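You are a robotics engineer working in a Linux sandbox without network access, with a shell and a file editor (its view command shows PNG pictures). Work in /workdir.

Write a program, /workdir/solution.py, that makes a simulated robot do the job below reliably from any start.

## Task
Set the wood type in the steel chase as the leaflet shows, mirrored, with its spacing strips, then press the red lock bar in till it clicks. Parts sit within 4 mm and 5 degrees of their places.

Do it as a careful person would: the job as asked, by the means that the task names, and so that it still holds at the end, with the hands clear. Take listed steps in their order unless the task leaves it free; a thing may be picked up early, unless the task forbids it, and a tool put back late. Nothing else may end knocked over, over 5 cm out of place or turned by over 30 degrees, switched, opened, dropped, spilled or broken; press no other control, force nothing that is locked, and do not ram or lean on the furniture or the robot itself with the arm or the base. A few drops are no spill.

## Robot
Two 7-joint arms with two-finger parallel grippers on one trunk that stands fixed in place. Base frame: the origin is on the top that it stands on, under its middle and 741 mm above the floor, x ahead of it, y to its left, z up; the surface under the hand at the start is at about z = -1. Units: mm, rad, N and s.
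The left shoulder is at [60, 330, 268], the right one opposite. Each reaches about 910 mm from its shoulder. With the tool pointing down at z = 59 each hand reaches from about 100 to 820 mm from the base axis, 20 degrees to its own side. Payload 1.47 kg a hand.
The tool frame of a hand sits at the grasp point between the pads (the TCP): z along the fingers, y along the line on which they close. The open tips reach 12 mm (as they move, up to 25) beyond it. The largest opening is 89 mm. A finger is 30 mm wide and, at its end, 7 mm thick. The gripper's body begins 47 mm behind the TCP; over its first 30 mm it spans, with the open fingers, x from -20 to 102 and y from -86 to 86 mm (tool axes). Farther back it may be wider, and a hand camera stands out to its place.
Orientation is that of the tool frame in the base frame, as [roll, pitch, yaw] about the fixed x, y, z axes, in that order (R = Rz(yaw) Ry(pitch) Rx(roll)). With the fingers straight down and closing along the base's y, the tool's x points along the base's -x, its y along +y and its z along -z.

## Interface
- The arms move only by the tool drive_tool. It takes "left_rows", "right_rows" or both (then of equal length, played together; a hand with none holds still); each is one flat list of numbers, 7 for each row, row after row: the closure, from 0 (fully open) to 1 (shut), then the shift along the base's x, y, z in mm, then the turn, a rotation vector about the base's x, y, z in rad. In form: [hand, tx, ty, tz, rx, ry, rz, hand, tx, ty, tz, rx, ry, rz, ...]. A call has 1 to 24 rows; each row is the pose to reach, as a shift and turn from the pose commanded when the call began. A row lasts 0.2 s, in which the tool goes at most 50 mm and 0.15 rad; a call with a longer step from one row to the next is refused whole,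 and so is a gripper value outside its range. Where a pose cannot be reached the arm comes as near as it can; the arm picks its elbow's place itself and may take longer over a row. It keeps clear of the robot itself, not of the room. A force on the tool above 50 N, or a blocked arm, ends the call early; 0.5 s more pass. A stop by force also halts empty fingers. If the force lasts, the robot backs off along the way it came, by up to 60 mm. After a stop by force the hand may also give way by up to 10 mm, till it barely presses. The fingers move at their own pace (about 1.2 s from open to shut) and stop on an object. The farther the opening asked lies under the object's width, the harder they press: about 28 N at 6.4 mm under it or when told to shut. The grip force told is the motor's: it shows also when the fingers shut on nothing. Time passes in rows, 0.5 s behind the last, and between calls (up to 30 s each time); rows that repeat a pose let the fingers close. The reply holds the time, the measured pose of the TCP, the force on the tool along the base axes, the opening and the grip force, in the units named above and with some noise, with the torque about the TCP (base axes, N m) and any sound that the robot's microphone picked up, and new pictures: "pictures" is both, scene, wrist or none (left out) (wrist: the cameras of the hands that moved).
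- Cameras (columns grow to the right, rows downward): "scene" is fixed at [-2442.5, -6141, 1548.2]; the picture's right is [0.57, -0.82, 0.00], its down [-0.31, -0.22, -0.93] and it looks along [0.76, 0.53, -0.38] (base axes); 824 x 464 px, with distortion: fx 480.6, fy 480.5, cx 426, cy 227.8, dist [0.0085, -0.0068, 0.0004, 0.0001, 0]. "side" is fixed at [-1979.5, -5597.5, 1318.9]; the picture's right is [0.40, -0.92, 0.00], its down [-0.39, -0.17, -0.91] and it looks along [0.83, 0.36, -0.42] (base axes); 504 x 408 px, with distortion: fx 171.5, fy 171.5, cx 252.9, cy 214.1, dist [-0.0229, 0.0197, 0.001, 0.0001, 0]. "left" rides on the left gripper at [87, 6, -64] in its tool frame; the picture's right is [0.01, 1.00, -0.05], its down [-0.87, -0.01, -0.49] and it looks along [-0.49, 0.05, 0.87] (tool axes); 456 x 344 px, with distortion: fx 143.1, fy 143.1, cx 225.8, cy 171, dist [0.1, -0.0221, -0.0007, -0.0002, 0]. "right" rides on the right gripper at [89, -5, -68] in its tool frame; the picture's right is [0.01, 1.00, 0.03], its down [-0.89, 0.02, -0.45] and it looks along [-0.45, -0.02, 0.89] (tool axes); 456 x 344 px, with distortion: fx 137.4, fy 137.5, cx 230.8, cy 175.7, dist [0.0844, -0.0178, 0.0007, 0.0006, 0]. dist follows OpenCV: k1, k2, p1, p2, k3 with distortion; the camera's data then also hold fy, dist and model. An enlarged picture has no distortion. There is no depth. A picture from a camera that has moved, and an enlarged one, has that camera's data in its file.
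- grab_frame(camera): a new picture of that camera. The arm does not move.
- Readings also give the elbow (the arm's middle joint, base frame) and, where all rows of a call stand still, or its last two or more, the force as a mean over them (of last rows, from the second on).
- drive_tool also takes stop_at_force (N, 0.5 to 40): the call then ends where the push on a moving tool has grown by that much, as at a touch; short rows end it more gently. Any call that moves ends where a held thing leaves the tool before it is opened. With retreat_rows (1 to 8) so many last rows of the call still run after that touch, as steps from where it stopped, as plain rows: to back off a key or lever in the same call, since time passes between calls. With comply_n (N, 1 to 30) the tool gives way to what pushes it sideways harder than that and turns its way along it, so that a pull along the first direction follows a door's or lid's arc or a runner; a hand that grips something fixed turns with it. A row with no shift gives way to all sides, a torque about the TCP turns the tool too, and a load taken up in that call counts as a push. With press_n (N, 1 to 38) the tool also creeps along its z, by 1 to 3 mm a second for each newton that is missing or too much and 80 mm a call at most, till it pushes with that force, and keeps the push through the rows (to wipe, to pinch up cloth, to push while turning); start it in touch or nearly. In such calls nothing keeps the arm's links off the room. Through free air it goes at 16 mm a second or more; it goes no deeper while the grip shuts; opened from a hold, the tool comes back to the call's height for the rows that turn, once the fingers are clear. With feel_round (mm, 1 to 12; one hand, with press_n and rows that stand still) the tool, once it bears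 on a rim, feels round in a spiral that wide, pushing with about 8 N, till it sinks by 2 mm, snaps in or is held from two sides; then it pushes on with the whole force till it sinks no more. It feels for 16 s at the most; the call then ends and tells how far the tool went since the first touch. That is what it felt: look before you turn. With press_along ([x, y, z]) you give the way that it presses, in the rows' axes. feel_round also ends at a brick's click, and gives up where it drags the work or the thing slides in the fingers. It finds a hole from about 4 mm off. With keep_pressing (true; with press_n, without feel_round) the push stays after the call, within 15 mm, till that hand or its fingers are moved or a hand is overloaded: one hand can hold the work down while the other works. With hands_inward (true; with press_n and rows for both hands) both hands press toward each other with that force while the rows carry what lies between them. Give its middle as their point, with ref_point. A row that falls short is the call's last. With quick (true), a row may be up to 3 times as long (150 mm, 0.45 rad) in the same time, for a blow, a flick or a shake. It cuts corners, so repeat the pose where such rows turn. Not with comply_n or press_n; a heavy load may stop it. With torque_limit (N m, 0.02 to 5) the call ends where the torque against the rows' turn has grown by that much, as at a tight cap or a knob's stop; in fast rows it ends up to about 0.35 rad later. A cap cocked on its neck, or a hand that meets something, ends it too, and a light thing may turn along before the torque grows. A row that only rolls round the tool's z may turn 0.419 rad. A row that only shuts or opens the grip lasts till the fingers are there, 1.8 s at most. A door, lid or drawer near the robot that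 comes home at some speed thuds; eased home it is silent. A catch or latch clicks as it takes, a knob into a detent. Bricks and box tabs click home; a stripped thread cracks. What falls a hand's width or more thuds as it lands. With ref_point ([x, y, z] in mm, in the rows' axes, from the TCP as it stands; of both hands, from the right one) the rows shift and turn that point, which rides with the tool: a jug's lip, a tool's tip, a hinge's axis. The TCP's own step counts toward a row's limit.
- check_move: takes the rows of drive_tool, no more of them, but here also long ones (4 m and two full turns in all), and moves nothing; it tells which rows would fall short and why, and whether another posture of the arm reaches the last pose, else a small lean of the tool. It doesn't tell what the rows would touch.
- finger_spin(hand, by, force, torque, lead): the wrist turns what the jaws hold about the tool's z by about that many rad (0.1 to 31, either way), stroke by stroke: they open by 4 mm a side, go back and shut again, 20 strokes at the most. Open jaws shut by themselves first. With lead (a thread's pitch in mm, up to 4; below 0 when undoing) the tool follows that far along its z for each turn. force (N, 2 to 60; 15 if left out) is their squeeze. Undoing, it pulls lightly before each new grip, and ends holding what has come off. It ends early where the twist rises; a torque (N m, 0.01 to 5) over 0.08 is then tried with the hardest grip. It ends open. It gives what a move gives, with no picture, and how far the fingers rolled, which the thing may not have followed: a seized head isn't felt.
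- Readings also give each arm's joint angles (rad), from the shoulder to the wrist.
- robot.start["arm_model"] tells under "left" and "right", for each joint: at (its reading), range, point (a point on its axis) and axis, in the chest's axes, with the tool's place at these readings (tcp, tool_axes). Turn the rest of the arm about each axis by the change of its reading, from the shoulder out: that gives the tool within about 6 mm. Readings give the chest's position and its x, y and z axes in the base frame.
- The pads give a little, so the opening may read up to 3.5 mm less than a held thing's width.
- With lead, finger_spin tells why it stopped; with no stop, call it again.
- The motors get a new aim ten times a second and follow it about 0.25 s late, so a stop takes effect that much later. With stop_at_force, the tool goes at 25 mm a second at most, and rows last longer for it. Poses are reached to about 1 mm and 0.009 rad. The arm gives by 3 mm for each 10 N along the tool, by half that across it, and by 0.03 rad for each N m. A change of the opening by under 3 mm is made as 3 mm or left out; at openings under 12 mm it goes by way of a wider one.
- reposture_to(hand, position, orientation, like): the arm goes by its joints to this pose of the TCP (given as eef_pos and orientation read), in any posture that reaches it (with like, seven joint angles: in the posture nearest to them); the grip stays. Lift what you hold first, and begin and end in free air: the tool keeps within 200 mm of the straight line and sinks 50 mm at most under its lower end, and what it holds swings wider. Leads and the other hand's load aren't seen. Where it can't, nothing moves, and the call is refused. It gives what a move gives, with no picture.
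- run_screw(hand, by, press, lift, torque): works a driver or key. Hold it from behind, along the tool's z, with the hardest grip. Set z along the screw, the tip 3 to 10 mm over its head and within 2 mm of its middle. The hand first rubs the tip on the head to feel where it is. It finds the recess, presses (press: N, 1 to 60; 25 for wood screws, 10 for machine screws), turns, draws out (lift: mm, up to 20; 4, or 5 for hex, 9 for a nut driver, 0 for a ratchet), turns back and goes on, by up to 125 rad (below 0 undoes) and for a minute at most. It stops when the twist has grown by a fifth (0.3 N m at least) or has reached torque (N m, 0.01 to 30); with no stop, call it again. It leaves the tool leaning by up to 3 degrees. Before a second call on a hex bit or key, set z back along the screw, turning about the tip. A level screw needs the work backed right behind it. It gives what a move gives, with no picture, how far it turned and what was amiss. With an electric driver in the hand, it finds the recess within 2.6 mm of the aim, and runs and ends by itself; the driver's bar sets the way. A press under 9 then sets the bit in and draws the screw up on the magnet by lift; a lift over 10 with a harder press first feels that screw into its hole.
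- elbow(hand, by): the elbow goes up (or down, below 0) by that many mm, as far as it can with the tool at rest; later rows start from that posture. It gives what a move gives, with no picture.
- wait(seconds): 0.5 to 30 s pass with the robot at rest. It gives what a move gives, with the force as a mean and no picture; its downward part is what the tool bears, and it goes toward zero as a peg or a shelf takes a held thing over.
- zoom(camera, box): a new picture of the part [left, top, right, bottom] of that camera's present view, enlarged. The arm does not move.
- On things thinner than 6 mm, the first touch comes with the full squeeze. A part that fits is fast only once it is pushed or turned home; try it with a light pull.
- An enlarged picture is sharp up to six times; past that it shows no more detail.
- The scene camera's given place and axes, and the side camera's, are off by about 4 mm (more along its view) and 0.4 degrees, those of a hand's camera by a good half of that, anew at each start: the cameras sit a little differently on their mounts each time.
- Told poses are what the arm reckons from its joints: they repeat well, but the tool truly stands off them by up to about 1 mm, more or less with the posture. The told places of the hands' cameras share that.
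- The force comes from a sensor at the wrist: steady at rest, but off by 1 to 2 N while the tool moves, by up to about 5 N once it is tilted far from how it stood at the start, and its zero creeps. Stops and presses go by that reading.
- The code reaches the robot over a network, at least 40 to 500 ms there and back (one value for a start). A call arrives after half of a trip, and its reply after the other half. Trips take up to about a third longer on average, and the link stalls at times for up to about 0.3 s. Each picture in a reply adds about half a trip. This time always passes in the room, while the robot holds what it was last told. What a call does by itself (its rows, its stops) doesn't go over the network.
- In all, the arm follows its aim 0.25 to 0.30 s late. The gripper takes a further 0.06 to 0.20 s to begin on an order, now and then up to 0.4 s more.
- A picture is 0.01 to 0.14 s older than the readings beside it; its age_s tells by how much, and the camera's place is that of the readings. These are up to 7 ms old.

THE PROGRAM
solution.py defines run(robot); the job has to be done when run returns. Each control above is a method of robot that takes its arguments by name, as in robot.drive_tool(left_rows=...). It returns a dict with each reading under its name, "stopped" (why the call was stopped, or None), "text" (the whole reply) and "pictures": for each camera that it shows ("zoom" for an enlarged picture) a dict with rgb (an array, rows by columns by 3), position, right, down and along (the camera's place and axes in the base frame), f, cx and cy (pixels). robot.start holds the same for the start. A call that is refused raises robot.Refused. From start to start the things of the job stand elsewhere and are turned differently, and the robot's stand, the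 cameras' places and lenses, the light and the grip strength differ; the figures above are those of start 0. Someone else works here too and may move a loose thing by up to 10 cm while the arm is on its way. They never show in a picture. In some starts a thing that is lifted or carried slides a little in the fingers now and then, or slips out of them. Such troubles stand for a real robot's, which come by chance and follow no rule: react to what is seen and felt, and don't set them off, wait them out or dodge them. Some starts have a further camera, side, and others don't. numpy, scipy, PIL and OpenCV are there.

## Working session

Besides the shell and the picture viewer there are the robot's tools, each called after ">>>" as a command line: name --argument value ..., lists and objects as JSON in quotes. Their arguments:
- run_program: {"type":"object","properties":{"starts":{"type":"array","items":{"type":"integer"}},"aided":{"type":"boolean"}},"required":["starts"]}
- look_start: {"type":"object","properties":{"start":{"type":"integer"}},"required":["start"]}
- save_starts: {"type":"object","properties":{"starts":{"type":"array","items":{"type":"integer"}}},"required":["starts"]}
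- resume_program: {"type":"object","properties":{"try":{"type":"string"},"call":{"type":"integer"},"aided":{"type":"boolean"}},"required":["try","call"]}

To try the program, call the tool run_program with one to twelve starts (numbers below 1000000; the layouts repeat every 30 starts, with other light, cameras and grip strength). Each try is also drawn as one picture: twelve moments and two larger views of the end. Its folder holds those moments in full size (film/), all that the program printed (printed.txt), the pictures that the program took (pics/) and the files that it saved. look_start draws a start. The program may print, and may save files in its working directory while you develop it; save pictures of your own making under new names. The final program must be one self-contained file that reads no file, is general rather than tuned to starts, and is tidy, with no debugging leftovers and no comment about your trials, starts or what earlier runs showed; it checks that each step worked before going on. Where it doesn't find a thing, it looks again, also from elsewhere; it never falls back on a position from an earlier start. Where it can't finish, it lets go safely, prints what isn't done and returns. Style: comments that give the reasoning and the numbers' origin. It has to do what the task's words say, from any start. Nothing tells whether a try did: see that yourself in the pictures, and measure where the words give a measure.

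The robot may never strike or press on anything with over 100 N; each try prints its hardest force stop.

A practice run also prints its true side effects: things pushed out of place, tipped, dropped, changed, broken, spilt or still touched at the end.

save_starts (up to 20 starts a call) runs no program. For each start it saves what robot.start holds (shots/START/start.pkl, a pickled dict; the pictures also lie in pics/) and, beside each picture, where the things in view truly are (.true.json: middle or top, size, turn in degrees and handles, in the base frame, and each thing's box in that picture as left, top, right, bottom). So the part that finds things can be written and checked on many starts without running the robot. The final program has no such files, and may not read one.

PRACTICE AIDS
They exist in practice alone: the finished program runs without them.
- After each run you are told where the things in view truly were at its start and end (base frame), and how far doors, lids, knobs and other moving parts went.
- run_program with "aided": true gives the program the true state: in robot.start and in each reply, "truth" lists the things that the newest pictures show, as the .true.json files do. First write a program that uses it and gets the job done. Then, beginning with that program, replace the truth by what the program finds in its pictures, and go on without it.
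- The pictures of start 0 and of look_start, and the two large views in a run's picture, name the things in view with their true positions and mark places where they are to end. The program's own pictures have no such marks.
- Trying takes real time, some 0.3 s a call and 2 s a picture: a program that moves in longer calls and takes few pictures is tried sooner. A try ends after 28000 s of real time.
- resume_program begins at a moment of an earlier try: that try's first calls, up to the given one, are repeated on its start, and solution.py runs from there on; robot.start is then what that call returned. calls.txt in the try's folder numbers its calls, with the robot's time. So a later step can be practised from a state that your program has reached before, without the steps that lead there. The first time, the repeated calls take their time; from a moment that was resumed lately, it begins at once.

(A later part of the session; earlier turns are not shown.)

```bash
cd /workdir && cat src/40_arm.py
```

```text
# --------------------------------------------------------------------------------------
# The arms
# --------------------------------------------------------------------------------------

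# From robot.start["arm_model"] with all readings turned back to zero: the joints turn
# about z, y, z, y, z, y, z, and these are the steps from each joint to the next.
LINKS = np.array([[0, 0, 0], [0, 0, 0], [52.5, 0, 293], [-77.5, 0, 342.5], [0, 0, 0],
                  [-76, 0, 97], [0, 0, 149.8]])
JOINT_MARGIN = np.array([0.3, 0.3, 0.3, 0.04, 0.3, 0.3, 0.13])  # at a limit the elbow drops
JOINT_COMFORT = np.array([0.4, 0.2, 0.4, 0.15, 0.4, 0.15, 0.5])  # to spare for corrections
LEVERS = np.array([600, 500, 300, 400, 200, 250, 100])  # about how far the hand goes for a radian
ALOFT = 345.0  # the tool's height at which the fingers clear the leaflet (265 high)
FULL_GAP = 89.0
PAD_HALF = 15.0
GIVE = 0.3  # mm that the arm gives along the tool for each N
# Steps per row of 0.2 s. A stop comes 0.3 s late, so speed sets how hard a touch is.
DESCENT = 2.4  # where nothing should be in the way
FEELING = 0.5  # where a touch is expected


def tip_reach(gap):
    """How far the fingertips stand beyond the TCP: they swing on 55 mm links, from
    12 mm when open to 25 mm."""
    return np.sqrt(55.0 ** 2 - (gap / 2 - 9.0) ** 2) - 30.0


def hand_boxes(tool, gap):
    """Pads, finger backs, knuckles and body (measured with the other hand's camera)."""
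    tip, y = tip_reach(gap), gap / 2
    solids = [box(tool, (-27, -52, -160), (27, 52, -42))]
    for s in (-1, 1):
        solids += [box(tool, (-16, s * (y - 0.5), tip - 42), (16, s * (y + 7), tip + 1)),
                   box(tool, (-10, s * y, tip - 42), (10, s * (y + 13), tip - 6)),
                   box(tool, (-15, s * (y - 8), -50), (15, s * (y + 25), tip - 38)),
                   box(tool, (-9, s * y, -70), (9, s * (y + 48), tip - 50))]
    return solids


def hand_balls(gap):
    """The hand as balls (x, y, z, radius) in the tool frame, for keeping it clear."""
    tip, y = tip_reach(gap), gap / 2
    balls = [(91, 0, -87, 24), (55, 0, -115, 15), (-42, 0, -96, 22), (-42, 0, -117, 22),
             (0, 0, -165, 40), (0, 0, -210, 40), (0, 0, -255, 42)]
    for s in (-1, 1):
        balls += [(0, s * 25, -72, 32), (0, s * 14, -120, 38), (0, s * (y + 34), tip - 74, 15),
                  (0, s * (y + 20), tip - 58, 12), (0, s * (y + 7), tip - 44, 12)]
        balls += [(x, s * (y + 3), tip - z, 3.2) for x in (-12, -4, 4, 12) for z in (3.2, 18, 34)]
        balls += [(x, s * (y + 9), tip - z, 3.2) for x in (-6, 6) for z in (10, 22)]
    return np.array(balls, float)


class Arm:
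    """One arm: its readings, kinematics, camera and plain moves."""

    def __init__(self, robot, name):
        self.robot, self.name = robot, name
        start = robot.start
        model = start["arm_model"][name]
        self.shoulder = np.add(model["point"][0], start["chest position"])
        self.side = np.sign(self.shoulder[1])
        self.sense = np.ones(7)  # one arm counts its z joints the other way round
        self.sense[::2] = np.sign(model["axis"][0][2])
        self.low = np.array(model["range"])[:, 0] + JOINT_MARGIN
        self.high = np.array(model["range"])[:, 1] - JOINT_MARGIN
        self.low[[3, 5]] = 0.7, 0.2  # the elbow is straight at 0.4 rad and the wrist at 0
        self.held = None  # the part in the fingers
        self.hold = None  # its pose in the tool frame
        self.clicked = False  # whether a catch was heard while this arm worked
        self.mishaps = []  # tool poses that were refused or met something
        self.trail = []  # the stations by which the hand has come
        self.rest = self.from_polar(self.side * 1.9, 380, ALOFT, self.side * np.pi / 2)  # out of the other's way
        self.rest_joints = self.solve(self.rest)[0][0]
        self.read(start)
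        self.aim = self.tool  # the commanded pose, from which drive_tool's rows count
        self.closure = 0.0
        self.lens = start["pictures"][name]
        self.mount = inv(self.tool) @ camera_pose(self.lens)
        self.mount_error, self.calibrated = np.eye(4), False
        self.table = 0.0  # the table's height as this arm reckons it

    def read(self, reply):
        self.tool = pose(*reply[self.name + "_eef_pos"])
        self.tool[:3, :3] = Rotation.from_euler("xyz", reply[self.name + "_orientation"]).as_matrix()
        self.joints = np.array(reply[self.name + "_joint angles"]) * self.sense
        self.gap = reply[self.name + "_finger_gap"]
        self.force = np.array(reply[self.name + "_ft_force"])
        self.clicked |= any(sound in str(reply.get("heard")) for sound in ("snap", "click"))
        if self.held and (self.gap < FULL_GAP * (1 - self.closure) + 3 or "left the tool" in str(reply["stopped"])):
            part, self.held, self.aim = self.held, None, self.tool
            part.where = None
            raise Trouble(f"the {part.name} slipped out of the fingers")
        return reply

    # Kinematics, for many postures at once.

    def chain(self, joints):
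        """The tool poses, and the origins and axes of the seven links."""
        turn, origin = np.eye(3), np.tile(self.shoulder, (len(joints), 1))
        origins, turns = [], []
        for i, link in enumerate(LINKS):
            turn = turn @ Rotation.from_rotvec(joints[:, [i]] * np.eye(3)[2 - i % 2]).as_matrix()
            origins.append(origin)
            turns.append(turn)
            origin = origin + turn @ link
        tools = np.tile(np.eye(4), (len(joints), 1, 1))
        tools[:, :3, :3], tools[:, :3, 3] = turn * [-1, -1, 1], origin
        return tools, origins, turns

    def solve(self, tools):
        """Elbow-up postures for tool poses, and which of the poses they reach."""
        tools = np.array(tools).reshape(-1, 4, 4)
        wrist = tools[:, :3, 3] - tools[:, :3, 2] * LINKS[5:, 2].sum() - self.shoulder
        joints = np.tile([0, 0.1, 0, 2.2, 0, 0.85, 0], (len(tools), 1))
        joints[:, 0] = np.arctan2(wrist[:, 1], wrist[:, 0])
        joints[:, 6] = wrap(joints[:, 0] - np.arctan2(tools[:, 1, 0], tools[:, 0, 0]))
        free = np.array([1, 1, 0, 1, 1, 1, 1])  # the third joint at zero keeps the elbow up
        for _ in range(16):
            now, origins, turns = self.chain(joints)
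            miss = np.hstack([(tools - now)[:, :3, 3] / 300, rotvec(tools @ inv(now))])
            if np.abs(miss).max() < 1e-4:
                break
            axes = [turns[i][:, :, 2 - i % 2] for i in range(7)]
            jacobian = free * np.stack([np.hstack([np.cross(a, now[:, :3, 3] - o) / 300, a])
                                        for a, o in zip(axes, origins)], 2)
            across = jacobian.transpose(0, 2, 1)
            step = (across @ np.linalg.solve(jacobian @ across + 1e-5 * np.eye(6), miss[..., None]))[..., 0]
            joints += step / np.maximum(1, np.abs(step).max(1, keepdims=True) / 0.4)
        joints[:, 6] = wrap(joints[:, 6])
        return joints, (np.abs(miss).max(1) < 1e-3) & (self.ease(joints) > 0)

    def ease(self, joints):
        """How far postures are from the nearest joint limit, as a share of what is comfortable."""
        return (np.minimum(joints - self.low, self.high - joints) / JOINT_COMFORT).min(1)

    def balls(self, joints, in_hand):
        """The arm in these postures, with balls that ride on the tool, as centres and radii.
        The first five are the shoulder and upper arm, the next five the forearm."""
        tools, origins, turns = self.chain(joints)
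        links = [(0, 0, 0, 0, 55), (0, 0, -80, 0, 52), (1, 0, -80, 70, 48), (1, 0, -40, 140, 55),
                 (2, 10, 0, 210, 55), (3, 0, 0, 0, 85), (3, -50, 0, 90, 80), (3, -77, 0, 180, 50),
                 (3, -77, 0, 260, 60), (4, 0, 0, 0, 65)]
        centres = np.stack([origins[i] + turns[i] @ at for i, *at, _ in links], 1)
        riders = in_hand[:, :3] @ tools[:, :3, :3].transpose(0, 2, 1) + tools[:, None, :3, 3]
        return np.hstack([centres, riders]), np.r_[[link[-1] for link in links], in_hand[:, 3]]

    def hand_and_load(self):
        """The balls that ride on the tool now."""
        if not self.held:
            return hand_balls(self.gap)
        load = self.held.balls()
        return np.vstack([hand_balls(self.gap), np.c_[apply(self.hold, load[:, :3]), load[:, 3]]])

    def polar(self, tool):
        """A pose as (bearing, radius, height, spin, lean about two axes) round the shoulder.
        Straight lines in these numbers go round the arm's own foot and never take the
        last joint through its stop."""
        x, y = tool[:2, 3] - self.shoulder[:2]
        bearing = np.arctan2(y, x)
        local = pose(rz=-bearing) @ tool
        axis = np.cross([0, 0, -1], local[:3, 2])
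        lean = axis / (norm(axis) + 1e-12) * lean_of(local @ DOWN)
        spin = yaw_of(pose(0, 0, 0, *-lean) @ local)
        last_joint = self.solve(tool)[0][0, 6]
        spin = wrap(spin + last_joint) - last_joint
        return np.array([bearing, np.hypot(x, y), tool[2, 3], spin, lean[0], lean[1]])

    def from_polar(self, bearing, radius, height, spin=0.0, lean_x=0.0, lean_y=0.0):
        return (pose(*self.shoulder[:2], rz=bearing) @ pose(radius, 0, height, lean_x, lean_y)
                @ pose(rz=spin) @ DOWN)

    def stations(self, corners):
        """Poses along straight lines between polar poses, so close together that a move by
        the joints from one to the next keeps near those lines."""
        tools = []
        for a, b in zip(corners, corners[1:]):
            change = np.abs(b - a) / [1.1, 170, 200, 7, 0.5, 0.5]
            count = int(np.ceil(change.max() - 0.02))
            tools += [self.from_polar(*(a + (b - a) * (i + 1) / count)) for i in range(count)]
        return [*tools[:-1], self.from_polar(*corners[-1])]

    # Moves.

    def drive(self, *goals, step=25.0, **options):
        """Go through poses in straight lines, step mm to a row. Returns the last reply;
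        after a stop the remaining rows are left out."""
        tools, last = [], self.aim
        for goal in goals:
            shift, turn = goal[:3, 3] - last[:3, 3], rotvec(goal @ inv(last))
            count = int(max(norm(shift) / step, norm(turn) / min(0.14, step / 80))) + 1
            for share in np.arange(1, count + 1) / count:
                tools.append(pose(0, 0, 0, *turn * share) @ last)
                tools[-1][:3, 3] = last[:3, 3] + shift * share
            last = goal
        while tools:
            rows = []
            for tool in tools[:24]:
                turn = rotvec(tool @ inv(self.aim))
                if norm(turn) > 2.9:  # a rotation vector flips over at half a turn
                    break
                rows.append([self.closure, *(tool[:3, 3] - self.aim[:3, 3]), *turn])
            reply = self.read(self.robot.drive_tool(**{self.name + "_rows": np.ravel(rows).tolist()}, **options))
            self.aim, tools = tools[len(rows) - 1], tools[len(rows):]
            miss = inv(self.aim) @ self.tool
            if reply["stopped"]:
                self.aim = self.tool
                break
            if "press_n" in options:
                self.aim = raised(self.tool, -GIVE * self.force[2])
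            elif norm(miss[:3, 3]) > 8 + GIVE * norm(self.force) or norm(rotvec(miss)) > 0.05:
                self.mishaps += [self.aim] * 4
                self.aim = self.tool
                raise Trouble(f"the {self.name} arm fell short of a pose")
        return reply

    def reposture(self, tool):
        """Go by the joints to a pose, in the elbow-up posture; long rows let the elbow drift."""
        joints = self.solve(tool)[0][0]
        reply = self.read(self.robot.reposture_to(
            hand=self.name, position=tool[:3, 3].tolist(), like=(joints * self.sense).tolist(),
            orientation=Rotation.from_matrix(tool[:3, :3]).as_euler("xyz").tolist()))
        self.aim = self.tool if reply["stopped"] else tool
        if reply["stopped"]:
            raise Trouble(f"the {self.name} arm was stopped: {reply['stopped']}")

    def set_gap(self, gap):
        closure = float(np.clip(1 - gap / FULL_GAP, 0, 1))
        if abs(closure - self.closure) > 0.01:
            self.closure = closure
            self.drive(self.aim, self.aim)

    def zoom(self, low, high):
        """An enlarged picture of the view between two corners, given as x / z and y / z in
        the camera's axes."""
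        lens = self.lens
        height, width = lens["rgb"].shape[:2]
        corners = np.clip([low, high], -1.7, 1.7)
        square = np.minimum((corners ** 2).sum(1, keepdims=True), 3)
        corners = corners * (1 + lens["dist"][0] * square + lens["dist"][1] * square ** 2)
        corners = corners * lens["f"] + [lens["cx"], lens["cy"]]
        size = np.array([width, height])
        half = np.clip((corners[1] - corners[0]) / 2, size / 12, size / 2)  # sharp up to six times
        middle = np.clip(corners.mean(0), half, size - half)
        reply = self.robot.zoom(camera=self.name, box=np.r_[middle - half, middle + half].tolist())
        return reply["pictures"]["zoom"]

    def look_at(self, points):
        """An enlarged picture that holds these points."""
        seen = apply(inv(self.tool @ self.mount), points)
        seen = seen[:, :2] / np.maximum(seen[:, 2:], 10)
        return Picture([self.zoom(seen.min(0), seen.max(0))], self)
```

```bash
cd /workdir && cat src/60_job.py | head -420
```

```text
# --------------------------------------------------------------------------------------
# The job
# --------------------------------------------------------------------------------------

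RELEASE = 7.0  # how far the fingers open in the chase; more would push on the type


class Grip:
    """A way to take a part: the tool's pose in the part's frame, the width gripped and the
    opening before. tips is the middle between the fingertips, at the height of their
    lowest corner, seen from the stand: the face on which the part is to be laid down."""

    def __init__(self, tips, width, turn, tilt=0.0, slack=13, stand=pose()):
        self.tips, self.width, self.gap, self.stand = tips, width, width + slack, stand
        self.awkwardness = 1.2 * abs(tilt) + norm(tips[:2]) / 70
        self.tool = (stand @ raised(pose(*tips, rz=turn), PAD_HALF * abs(np.sin(tilt)))
                     @ pose(ry=tilt) @ DOWN @ pose(z=-tip_reach(width - 2)))


def setting_grips(kind):
    """The grips with which a part can go into the chase. Those that lean, or are off the
    middle, are for a chase that stands close to the robot."""
    if kind.name in TYPE:  # above the strips, and not past the side that meets the last letter
        places, y, z, width, slack = [max(0, PAD_HALF + 1.5 - kind.size[0] / 2)], 0, 13.5, 42, 13
    elif kind.name == "lock bar":  # so high on its handle that the fingers' backs clear the type
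        places, y, z, width, slack = [0], -4, 15, 12, 8
    else:
        places, y, z, width, slack = [0, -45, 45], 0, 3, 20, 13
    for way, turn in ((1, 0), (-1, np.pi)):
        yield from (Grip((x, y, z), width, turn, 0, slack) for x in places)
        # A leaning pad grips with its lower corner, which is 9 mm off its middle.
        yield from (Grip((-9 * np.sign(tilt) * way, y, min(z, 13.5)), width, turn, tilt, slack)
                    for tilt in (-0.8, -0.5, 0.5, 0.8))


def fetching_grips(kind):
    """Grips to bring a part out from where no setting grip can take it: narrow, high and
    offset ones for a crowd, and leaning ones for the robot's foot. By leaning one way and
    then the other, the hand also turns fallen type over, a quarter turn at a time."""
    for stand, (length, depth, height) in kind.stands():
        if kind.name in TYPE:
            sides = [((depth, length)[quarter % 2], quarter * np.pi / 2) for quarter in range(4)]
            leaning, upright = [(0, 0, 6)], [(x, 0, z) for x in (0, -8, 8) for z in (6, height - 8.5)]
        else:
            sides, z = [(depth, 0), (depth, np.pi)], 3 if height < depth else height - 7
            leaning, upright = [(x, 0, z) for x in (0, -35, 35)], [(x, 0, z) for x in range(-45, 46, 15)]
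        for width, turn in sides:
            yield from (Grip(tips, width, turn, tilt, 13, stand) for tips in leaning for tilt in np.arange(-7, 6) * 0.15)
            yield from (Grip(apply(pose(rz=turn), tips), width, turn, 0, 6, stand) for tips in upright)


def ways_to_lay(part):
    """The poses in which a part can be let go over a place, the most upright first. A long
    part on its edge can't be turned flat in the hand, so it is let go leaning as far as the
    fingers allow: it is balanced at 0.55, but can bounce back upright from 0.65."""
    turns = [inv(stand) for stand, _ in part.kind.stands()]
    if part.name not in TYPE:
        turns += [pose(rx=roll) @ turn for turn in turns[1:] for roll in np.outer((0.95, 0.85, 0.75), (-1, 1)).flat]
    for turn in sorted(turns, key=lean_of):
        corners = apply(turn, part.corners())
        yield pose(*-corners.mean(0)[:2], -corners[:, 2].min()) @ turn


def cheapest(options):
    """The arm and the choice of the best of some options (cost, arm, choice), if there are any."""
    return min(options, key=lambda option: option[0], default=(None,) * 3)[1:]


class Job(Bench):
    # Taking and laying down.

    def room_at_slot(self, arm, slot, tool, width):
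        """The room for the hand at a slot, with the tool at this pose on the part. The chase
        and the parts don't count: the fingers are meant to come close to them."""
        way = self.way_in(slot)
        tools = [self.chase.where @ at @ tool for at in (raised(way[0], -26), way[-1])]
        return self.room_at(arm, tools, width + RELEASE, [self.chase, *self.parts]).min()

    def forget_mishaps(self):
        for arm in self.arms:
            arm.mishaps.clear()

    def setters(self, slot):
        """The best arms and grips for putting a part into its slot, each with a cost."""
        options = [(self.room_at_slot(arm, slot, grip.tool, grip.width), arm, grip)
                   for arm in self.arms for grip in setting_grips(KINDS[slot.name])]
        options = [(grip.awkwardness - room, arm, grip) for room, arm, grip in options if room > TIGHT]
        if not options and any(arm.mishaps for arm in self.arms):  # then all get another chance
            self.forget_mishaps()
            return self.setters(slot)
        least = min((cost for cost, *_ in options), default=0)
        return [option for option in options if option[0] < least + 0.4]

    def room_for_taking(self, slot, arm, grip, lies, places):
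        """The room for a grip on a part that lies in this pose on each of the places. On the
        lock bar's handle the fingers just fit beside the set type."""
        but = [slot.part, *(other.part for other in self.filled() if slot.name == "lock bar")]
        return self.room_at(arm, [place @ lies @ grip.tool for place in places], grip.gap, but)

    def choose_grip(self, slot):
        """An arm and a grip that can also set the part, or else ones that can fetch it, if any."""
        part, options = slot.part, []
        for cost, arm, grip in self.setters(slot):
            room = self.room_for_taking(slot, arm, grip, pose(), [part.where])[0]
            if room > TIGHT:
                cost += apart(part.where, pose(*arm.shoulder)) / 2000 + 0.2 * (arm is not self.busy)
                options.append((cost - room, arm, grip))
        if not options:
            grips = [grip for grip in fetching_grips(part.kind) if lean_of(part.where @ grip.tool @ DOWN) < MOST_LEAN]
            for arm, gap in itertools.product(self.arms, {grip.gap for grip in grips}):
                some = [grip for grip in grips if grip.gap == gap]
                tools = [part.where @ grip.tool for grip in some]
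                for grip, tool, room in zip(some, tools, self.room_at(arm, tools, gap)):
                    cost = 2 * lean_of(grip.stand) + max(lean_of(tool @ DOWN), grip.awkwardness) + grip.tips[2] / 40
                    options += [(cost - room, arm, grip)] * bool(room > TIGHT)
        return cheapest(options)

    def ease_out(self, part):
        """Slide a part into the open, with the fingertips on its top; they grip better than the table."""
        stand, size = part.kind.stand_for(part.where)
        top = pose(*apply(part.where @ stand, size * UP), rz=yaw_of(part.where @ stand))
        points, solids = apply(part.where, part.balls()[:, :3]), self.blockers(part)

        def merit(shift):
            """How free the part lies after a shift, less what it would shove on the way."""
            spaces = np.min([box_distance(points + np.linspace(0, shift, 9)[:, None], solid) for solid in solids], 0) - 4
            return spaces[-1].clip(None, 20).mean() + 10 * min(spaces.min(), 0) - norm(shift) / 50

        shifts = [top[:3, :2] @ shift for length in (20, 45, 70) for shift in ring(16, length)]
        shift = pose(*max(shifts, key=merit))
        tools = [top @ pose(x * size[0], y, tip_reach(0), rz=quarter * np.pi / 2) @ DOWN
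                 for x in (0, -0.25, 0.25) for y in (0, -5, 5) for quarter in range(4)]
        options = []
        for arm in self.arms:
            rooms = np.min([self.room_at(arm, at @ tools, 0, [part]) for at in (pose(), shift)], 0)
            options += [(apart(tool, top) / 100 + apart(top, pose(*arm.shoulder)) / 2000 - min(room, 0.6), arm, tool)
                        for tool, room in zip(tools, rooms) if room > TIGHT]
        arm, tool = cheapest(options)
        if arm is None:
            return
        arm.set_gap(0)
        self.travel(arm, raised(tool, HOVER))
        if not arm.drive(raised(tool, 13), step=DESCENT, stop_at_force=6)["stopped"]:  # above the lock bar's handle
            if arm.drive(raised(tool, -3), step=FEELING, stop_at_force=3)["stopped"]:
                arm.drive(shift @ arm.aim, step=4, press_n=8)
                part.where = shift @ part.where
        arm.drive(raised(arm.aim, HOVER), step=12)

    def pick(self, slot):
        part = slot.part
        arm, grip = self.choose_grip(slot)
        if arm is None:  # the map may be out of date, every grip may have failed by bad luck, or it is hemmed in
            self.forget_mishaps()
            self.search(part, part.where)
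            if self.choose_grip(slot)[0] is None:
                self.ease_out(part)
            raise Trouble(f"no hand could get at the {part.name}")
        planned = part.where @ grip.tool
        if grip.gap < arm.gap:
            arm.set_gap(grip.gap)
        self.travel(arm, way_up(planned)[1])
        arm.set_gap(grip.gap)
        self.sight(arm, part)
        if self.remedy(slot) != self.pick:
            return
        tool = part.where @ grip.tool
        rooms = self.room_at(arm, [tool, planned], grip.gap)
        if angle_between(tool, planned) > 0.5 or rooms[0] < min(TIGHT, rooms[1]) - 0.1:
            raise Trouble(f"the {part.name} lies otherwise than it seemed")
        back, above = way_up(tool)
        if arm.drive(raised(above, -8), back, tool, step=DESCENT, stop_at_force=6)["stopped"]:
            arm.mishaps.append(tool)
            arm.drive(back, above, step=12)
            raise Trouble(f"the fingers met something on the way down to the {part.name}")
        arm.set_gap(grip.width - 8)  # the full squeeze
        if abs(arm.gap - grip.width + 1) > 3.5:
            self.let_go(arm, max(grip.gap, arm.gap + 6))
            raise Trouble(f"the fingers missed the {part.name}")
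        arm.held, arm.hold = part, inv(grip.tool)
        if not self.sight_held(arm) and not part.is_trusted():
            arm.held = None
            self.let_go(arm, grip.gap)
            self.search_again(part)
        part.trust = 0
        if self.in_chase(part, part.where):  # straight up, so as not to drag its neighbours along
            back = raised(tool, 30)
        arm.drive(back, above, step=12)

    def let_go(self, arm, gap):
        if arm.held:
            arm.held.where = arm.tool @ arm.hold
        arm.held = None
        arm.set_gap(gap)
        arm.drive(*way_up(arm.aim), step=12)

    def free_places(self, part):
        """Poses for a part on the bare table, the handiest first. Only what lies between other
        things is sure to be table, and within 230 mm of a column both arms are cramped."""
        known = [thing.where[:2, 3] for thing in self.lying()] + [arm.shoulder[:2] for arm in self.arms]
        hull = cv2.convexHull(np.float32(known))
        places = [pose(x, y, self.busy.table, rz=turn * np.pi / 4)
                  for x in range(100, 600, 25) for y in range(-600, 601, 25) for turn in range(8)
                  if cv2.pointPolygonTest(hull, (x, y), True) > 20]
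        points = np.array([apply(place, part.balls()[:, :3]) for place in places])
        free = np.min([box_distance(points, solid).min(1) for solid in self.solids() + self.feet()], 0) - 4
        costs = [apart(place, self.busy.aim) + apart(place, self.chase.where) / 2 - 8 * min(space, 40)
                 - 8 * min(230, *(apart(place, pose(*arm.shoulder)) for arm in self.arms))
                 for place, space in zip(places, free)]
        return [places[i] for i in np.argsort(costs) if free[i] > 12]

    def best_place(self, arm, places, tool, next_grips):
        """The first of the places where there is ample room for the tool at this pose on it, and
        then for one of the next grips; or else the best one, if any."""
        place, best = None, 0
        for some in (places[i:i + 60] for i in range(0, len(places), 60)):
            here = self.room_at(arm, [raised(at, 2) @ tool for at in some], arm.gap + 12)
            then = np.max([np.full(len(some), 0.01)] + [room_for(some) for room_for in next_grips], 0)
            rooms = np.minimum(here, then).clip(None, 0.55) * (here > TIGHT)
            if rooms.max() > best:
                place, best = some[rooms.argmax()], rooms.max()
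            if best > 0.5:
                break
        return place

    def set_aside(self, arm, first_try=True):
        """Lay the held part as upright as the grip allows, and where a hand can take it again:
        to set it, or else to turn it over further."""
        part = arm.held
        slot = next(slot for slot in self.slots if slot.part is part)
        places, balls = self.free_places(part), hand_balls(arm.gap + 12)
        for way in ways_to_lay(part):
            tool, lies = way @ inv(arm.hold), way if part.name in TYPE else pose()
            if lean_of(tool @ DOWN) > MOST_LEAN or min(apply(tool, balls[:, :3])[:, 2] - balls[:, 3]) < -1:
                continue
            grips = [option[1:] for option in self.setters(slot)]
            if lean_of(lies) > 1:
                grips = [(other, grip) for other in self.arms for grip in fetching_grips(part.kind)
                         if lean_of(grip.stand) < lean_of(lies) - 1 and 0.6 < lean_of(lies @ grip.tool @ DOWN) < 0.9]
            place = self.best_place(arm, places, tool, [partial(self.room_for_taking, slot, *grip, lies) for grip in grips])
            if place is not None:
                break
        else:
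            raise GiveUp(f"there is no free place for the {part.name}")
        self.travel(arm, raised(place @ tool, HOVER))
        self.sight_held(arm)
        tool = place @ way @ inv(arm.hold)
        arm.drive(raised(tool, HOVER - 8), raised(tool, 1), step=DESCENT, stop_at_force=5)
        # An early touch means that something lies there, or else that the part hangs low.
        if first_try and arm.tool[2, 3] > tool[2, 3] + 10:
            arm.mishaps += [tool] * 2
            arm.drive(raised(tool, HOVER), step=12)
            self.recognise(self.look_round(place))
            return self.set_aside(arm, False)
        arm.held, part.where = None, place @ lies
        self.let_go(arm, arm.gap + 12)

    def empty_hands(self):
        if self.holder():
            self.set_aside(self.holder())

    def search(self, thing, near):
        """A search goes high and far, so nothing is taken along."""
        self.empty_hands()
        super().search(thing, near)

    # Setting.

    def way_in(self, slot):
        """The poses, in the chase's frame, through which a part goes in. The play is hardly
        more than the arm's scatter, so a part comes down clear of its neighbours and then
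        slides up to them; where it fills a gap, it finds one side first. If it has caught, it
        never got to that side, and it goes farther the next time."""
        def at(x, y, z):
            farther = slot.catches % 3 * np.array([-1, slot.name == "lock bar"]) * (not slot.free.all())
            return pose(x, y, z) @ slot.seat @ pose(*farther)

        over = RIM - BED + 2
        if slot.name in TYPE and slot.free[0]:
            return [at(3, -3, 27), at(3, -3, 2), at(-0.6, 0.6, 2), at(-0.3, 0.3, 1)]
        if slot.name in TYPE:  # rubbing on the last letter does no harm, but the wall would stop it
            return [at(4, -3, 27), at(4, -3, over), at(-0.8, -3, over), at(0.4, -3, over),
                    at(0.4, -3, 2), at(0.9, 0.6, 2), at(0.9, 0.3, 1)]

        # Long parts go in with one end dipped, strips with room for a finger beside them.
        length = KINDS[slot.name].size[0]
        play, lane = {"green strip": (1, at(20, 0, 0)), "brown strip": (2, at(0, -20, 0)),
                      "lock bar": (2, at(0, -1, 0))}[slot.name]

        def dipped(clear, z, slope, y=0.0):
            return lane @ pose(clear - (length + play) / 2, y, z, ry=-slope) @ pose(length / 2)

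        way = [dipped(4, 8, 0.06), dipped(-0.8, 8, 0.06), dipped(-0.8, 8, 0), dipped(play / 2, 8, 0)]
        if slot.name == "lock bar":  # it passes the type first, and rests 1.5 mm high on its catch
            return [dipped(4, 27, 0.06, -3), dipped(4, over, 0.06, -3), dipped(4, over, 0.06, 1.5),
                    dipped(4, over, 0.06), *way, dipped(play / 2, 2.5, 0)]
        return [dipped(4, 27, 0.06), *way, dipped(play / 2, 1, 0)]

    def can_set(self, arm, slot):
        """Whether the part sits in the fingers so that they fit into the chase with it."""
        tool = inv(arm.hold)
        pad = apply(tool, [(x, 0, tip_reach(arm.gap) - back) for x in range(-15, 16, 5) for back in (0, 4, 8)])
        fits = arm.held is slot.part and lean_of(tool @ DOWN) < 0.92 and abs(tool[1, 1]) > 0.9
        if slot.name in TYPE:
            fits &= pad[:, 2].min() > 11 and all(pad[pad[:, 2] < 22, 0] > -slot.part.kind.size[0] / 2 - 1)
        elif slot.name == "lock bar":
            fits &= pad[:, 2].min() > 10
        return fits and self.room_at_slot(arm, slot, tool, arm.gap) > TIGHT / 2

    def set_in(self, arm, slot):
        way = self.way_in(slot)
        above = raised(way[0], HOVER - way[0][2, 3])
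        self.travel(arm, self.chase.where @ above @ inv(arm.hold))
        self.sight(arm, self.chase)
        self.sight_held(arm)
        if not self.can_set(arm, slot):
            raise Trouble(f"the {slot.name} slid in the fingers")
        above, *tools = (self.chase.where @ at @ inv(arm.hold) for at in (above, *way))
        arm.drive(*tools, step=DESCENT, stop_at_force=14)
        if arm.tool[2, 3] > tools[-1][2, 3] + 5:
            arm.drive(raised(arm.aim, above[2, 3] - arm.aim[2, 3]), step=8)
            slot.catches += 1
            if slot.catches % 2 == 0:
                self.review()
            raise Trouble(f"the {slot.name} caught on something")
        self.let_go(arm, arm.gap + RELEASE)

    def misfit(self, slot):
        """How a part lies off its seat: its shift along the chase's axes, its turn and its lean."""
        seen = inv(self.chase.where) @ slot.part.where
        folds = 2 * np.pi / slot.part.kind.period
        return *(seen - slot.seat)[:3, 3], wrap((yaw_of(seen) - yaw_of(slot.seat)) * folds) / folds, lean_of(seen)

    def remedy(self, slot):
        """What a measured part still needs; None if it is within the 2 mm of play and 3 degrees
        of its seat. What is left after pushing it to the stop is mostly the cameras' error, so the
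        limits widen with each push. If a real gap is left, the last part of the row, or the lock
        bar, catches on the way in, and the forme is gone over again."""
        x, y, z, turn, lean = self.misfit(slot)
        if not (-4 < x < 28 and -28 < y < 4) or abs(z) > 3.5 or abs(turn) > 0.2 or lean > 0.04:
            return self.pick
        if slot.name == "lock bar":
            return self.pick if max(x, -y) > 4 else None
        lag = max(*slot.free * [x, -y], 42 * abs(turn))
        return self.push_home if lag > 2.2 + 0.4 * slot.pushes else None

    def poke(self, tips, length=0.0):
        """Bring shut fingers above a pose of their tips in the chase's frame, and look at the
        chase. Where room is short the hand leans, but never toward that pose's y, which is
        the way it will push for some length. Returns the arm, and its tool's pose in the chase's frame."""
        tools = [tips @ pose(0, 0, 7 * np.sin(back), back, side) @ pose(-PAD_HALF * np.sign(side), 0, tip_reach(0))
                 @ pose(rz=turn) @ DOWN for back in (0, 0.4) for side in (0, -0.45, 0.45) for turn in (0, np.pi)]
        options = []
        for arm in self.arms:
            rooms = np.min([self.room_at(arm, self.chase.where @ pose(*tips[:3, 1] * far) @ tools, 0,
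                                         [self.chase, *self.parts]) for far in (0, length)], 0)
            options += [(lean_of(tool @ DOWN) + 0.03 * angle_between(arm.aim, self.chase.where @ tool)
                         + 0.2 * (arm is not self.busy) - min(2 * room, 1), arm, tool)
                        for tool, room in zip(tools, rooms)]
        arm, tool = cheapest(options)
        arm.set_gap(0)
        self.travel(arm, self.chase.where @ raised(tool, HOVER))
        self.sight(arm, self.chase)
        return arm, tool

    def push_home(self, slot):
        """Push a part that lies on the bed to the left or to the top, whichever is farther."""
        x, y, *_ = self.misfit(slot)
        axis = np.argmax(np.where(slot.free, [x, -y], -np.inf))
        way = np.array([(-1, 0, 0), (0, 1, 0)][axis])
        lies = inv(self.chase.where) @ slot.part.where
        back, home = (min(apply(where, slot.part.corners()) @ way) for where in (lies, slot.seat))
        tips = pose(*lies[:2, 3], RIM + 2.5 if slot.name in TYPE else BED + 6, rz=(np.pi / 2, 0)[axis])
        tips[axis, 3] = (back - 11) * way[axis]  # a finger is 7 thick, and comes down 4 clear
        length = home - back + 4
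        arm, tool = self.poke(tips, length)

        def along(length, height=0):
            return self.chase.where @ pose(*way * length + [0, 0, height]) @ tool

        if not arm.drive(along(0, HOVER - 8), along(0), step=DESCENT, stop_at_force=6)["stopped"]:
            if not arm.drive(along(length - 2), step=DESCENT, stop_at_force=6)["stopped"]:
                arm.drive(along(length + 4), step=FEELING, stop_at_force=6)
            length = min(length, (inv(self.chase.where) @ arm.tool - tool)[:3, 3] @ way)
            arm.drive(along(length - 4), step=5)
            slot.part.where = self.chase.where @ pose(*way * max(length - 4, 0)) @ lies
        slot.pushes += 1
        arm.drive(raised(arm.aim, HOVER + 10))

    def advance(self, slot):
        """Do the next thing that a slot needs. True once its part is seen on its seat."""
        arm, part = self.holder(), slot.part
        if arm and self.can_set(arm, slot):
            self.set_in(arm, slot)
        elif arm:
            self.set_aside(arm)
        elif part.where is None:
            self.search(part, self.busy.aim)
        elif apart(part.where, self.chase.where @ slot.seat) > 40:
            self.pick(slot)
        else:
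            if apart(self.busy.aim, part.where) > 45 or lean_of(self.busy.aim @ DOWN) > 0.6:
                arm = self.viewer(part.where)
                self.hover_near(arm, part.where, 110, np.clip(arm.polar(arm.aim)[3], -2.1, 2.1))
            self.sight(self.busy, self.chase)
            self.sight(self.busy, part)
            remedy = self.remedy(slot)
            if remedy:
                remedy(slot)
            else:
                slot.offset, part.trust = inv(self.chase.where @ slot.seat) @ part.where, 0
        return slot.offset is not None

    def fill(self, slot):
        if slot.part is None:  # of two like parts, the nearer one
            taken = [other.part for other in self.slots]
            slot.part = min((part for part in self.parts if part.name == slot.name and part not in taken),
                            key=lambda part: np.inf if part.where is None else apart(part.where, self.chase.where))
        self.insist(partial(self.advance, slot), 60, f"the {slot.name} could not be set")
```

```bash
cd /workdir && sed -n 420,530p src/60_job.py
```

```text
        self.insist(partial(self.advance, slot), 60, f"the {slot.name} could not be set")

    def review(self):
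        """Measure all that is set once more, and put right what has shifted. The last part
        comes first, since pushing it takes the others along."""
        self.empty_hands()
        pictures = self.look_round(self.chase.where)
        fit = self.measure(pictures, self.chase, [self.chase.where], reaches=(2.5, 1.5, 1))
        if fit.score < 0.6:
            self.search_again(self.chase)
        self.put(self.chase, fit.where)
        filled, shifted = self.filled(), []
        for i, slot in enumerate(filled):
            part, later = slot.part, [solid for other in filled[i + 1:] for solid in other.part.solids()]
            if slot.name not in TYPE and any(box_distance(part.where[:3, 3], solid) < 20 for solid in later):
                continue  # type holds this strip in place, and its shadows would pass for the strip's edges
            fit = self.measure(pictures, part, [part.where])
            if fit.score < 0.7:  # it can only have gone to the right, or down
                shifts = {(x * slot.free[0], -y * slot.free[1]) for x in (0, 7, 14) for y in (0, 7, 14)}
                fit = self.measure(pictures, part, [self.chase.where @ pose(*shift) @ slot.seat for shift in shifts])
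            if fit.seen > 0.5 and (slot.name in TYPE or fit.score > 0.8):  # strips show little beside the type
                part.where, slot.offset = fit.where, inv(self.chase.where @ slot.seat) @ fit.where
                if fit.score < 0.6 or self.remedy(slot):
                    slot.offset, slot.pushes = None, 0
                    shifted.append(slot)
        for slot in reversed(shifted):
            self.fill(slot)

    def lock(self):
        """Press on the lock bar's handle with shut fingers. True once the click was heard."""
        slot = self.slots[-1]
        arm, tool = self.poke(slot.seat @ pose(*slot.offset[:2, 3]) @ pose(0, -4, 21))
        tool = self.chase.where @ tool
        if not arm.drive(raised(tool, HOVER - 8), raised(tool, 6), step=DESCENT, stop_at_force=6)["stopped"]:
            arm.drive(raised(tool, -3), step=FEELING, stop_at_force=3)
            if arm.tool[2, 3] > tool[2, 3] - 2:
                arm.drive(*[arm.aim] * 15, press_n=38, press_along=[0, 0, -1])  # a catch takes up to about 35 N
                if not arm.clicked:
                    arm.drive(raised(arm.aim, -GIVE * (45 - arm.force[2])), step=FEELING)
        with suppress(Trouble):
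            arm.drive(*way_up(tool), step=8)
        return any(arm.clicked for arm in self.arms)

    # The whole.

    def insist(self, step, tries, failure):
        """Repeat a step till it doesn't return False or run into trouble."""
        for _ in range(tries):
            try:
                if step() is not False:
                    return
            except (Trouble, self.robot.Refused) as trouble:
                print(f"Trying again: {trouble}.")
        raise GiveUp(failure)

    def make_ready(self):
        """Take both hands up and to their sides, find everything, and check the cameras."""
        for arm in self.arms:
            arm.drive(raised(arm.aim, max(ALOFT - arm.aim[2, 3], 0)), step=45)
        for arm in sorted(self.arms, key=lambda arm: -arm.side * arm.aim[1, 3]):
            self.park(arm)
        self.survey()
        if any(thing.where is None for thing in self.things):
            self.survey(300, -np.pi / 2)
        if self.chase.where is None:
            raise Trouble("the chase was not seen")
        for arm in self.arms[::-1]:
            if not arm.calibrated:
                self.calibrate(arm)
        for thing in self.lying():
            thing.where[2, 3] = self.busy.table

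    def work(self):
        self.insist(self.make_ready, 5, "the chase could not be found and measured")
        for slot in self.slots[:-1]:
            self.fill(slot)
        self.insist(self.review, 3, "the forme could not be checked")
        self.fill(self.slots[-1])
        self.insist(self.lock, 6, "the lock bar did not click")

    def stand_down(self):
        """Lay down what is held, if need be right where it is, and take the hands clear."""
        arm = self.holder()
        if arm and self.chase.where is not None:
            with suppress(Trouble, GiveUp):
                self.set_aside(arm)
        if arm and arm.held:
            with suppress(Trouble):
                height = apply(arm.tool @ arm.hold, arm.held.corners())[:, 2].min() - arm.table
                arm.drive(raised(arm.aim, -height), step=DESCENT, stop_at_force=4)
                self.let_go(arm, arm.gap + RELEASE)
        if self.busy:
            with suppress(Trouble):
                self.park(self.busy)


def run(robot):
    job = Job(robot)
    try:
        job.work()
        print("The forme is set, and the lock bar has clicked.")
    except GiveUp as reason:
        undone = [f"set the {slot.name}" for slot in job.slots if slot.offset is None] + ["lock the forme"]
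        print(f"Giving up: {reason}. Still to do: {', '.join(undone)}.")
    finally:
        job.stand_down()
```

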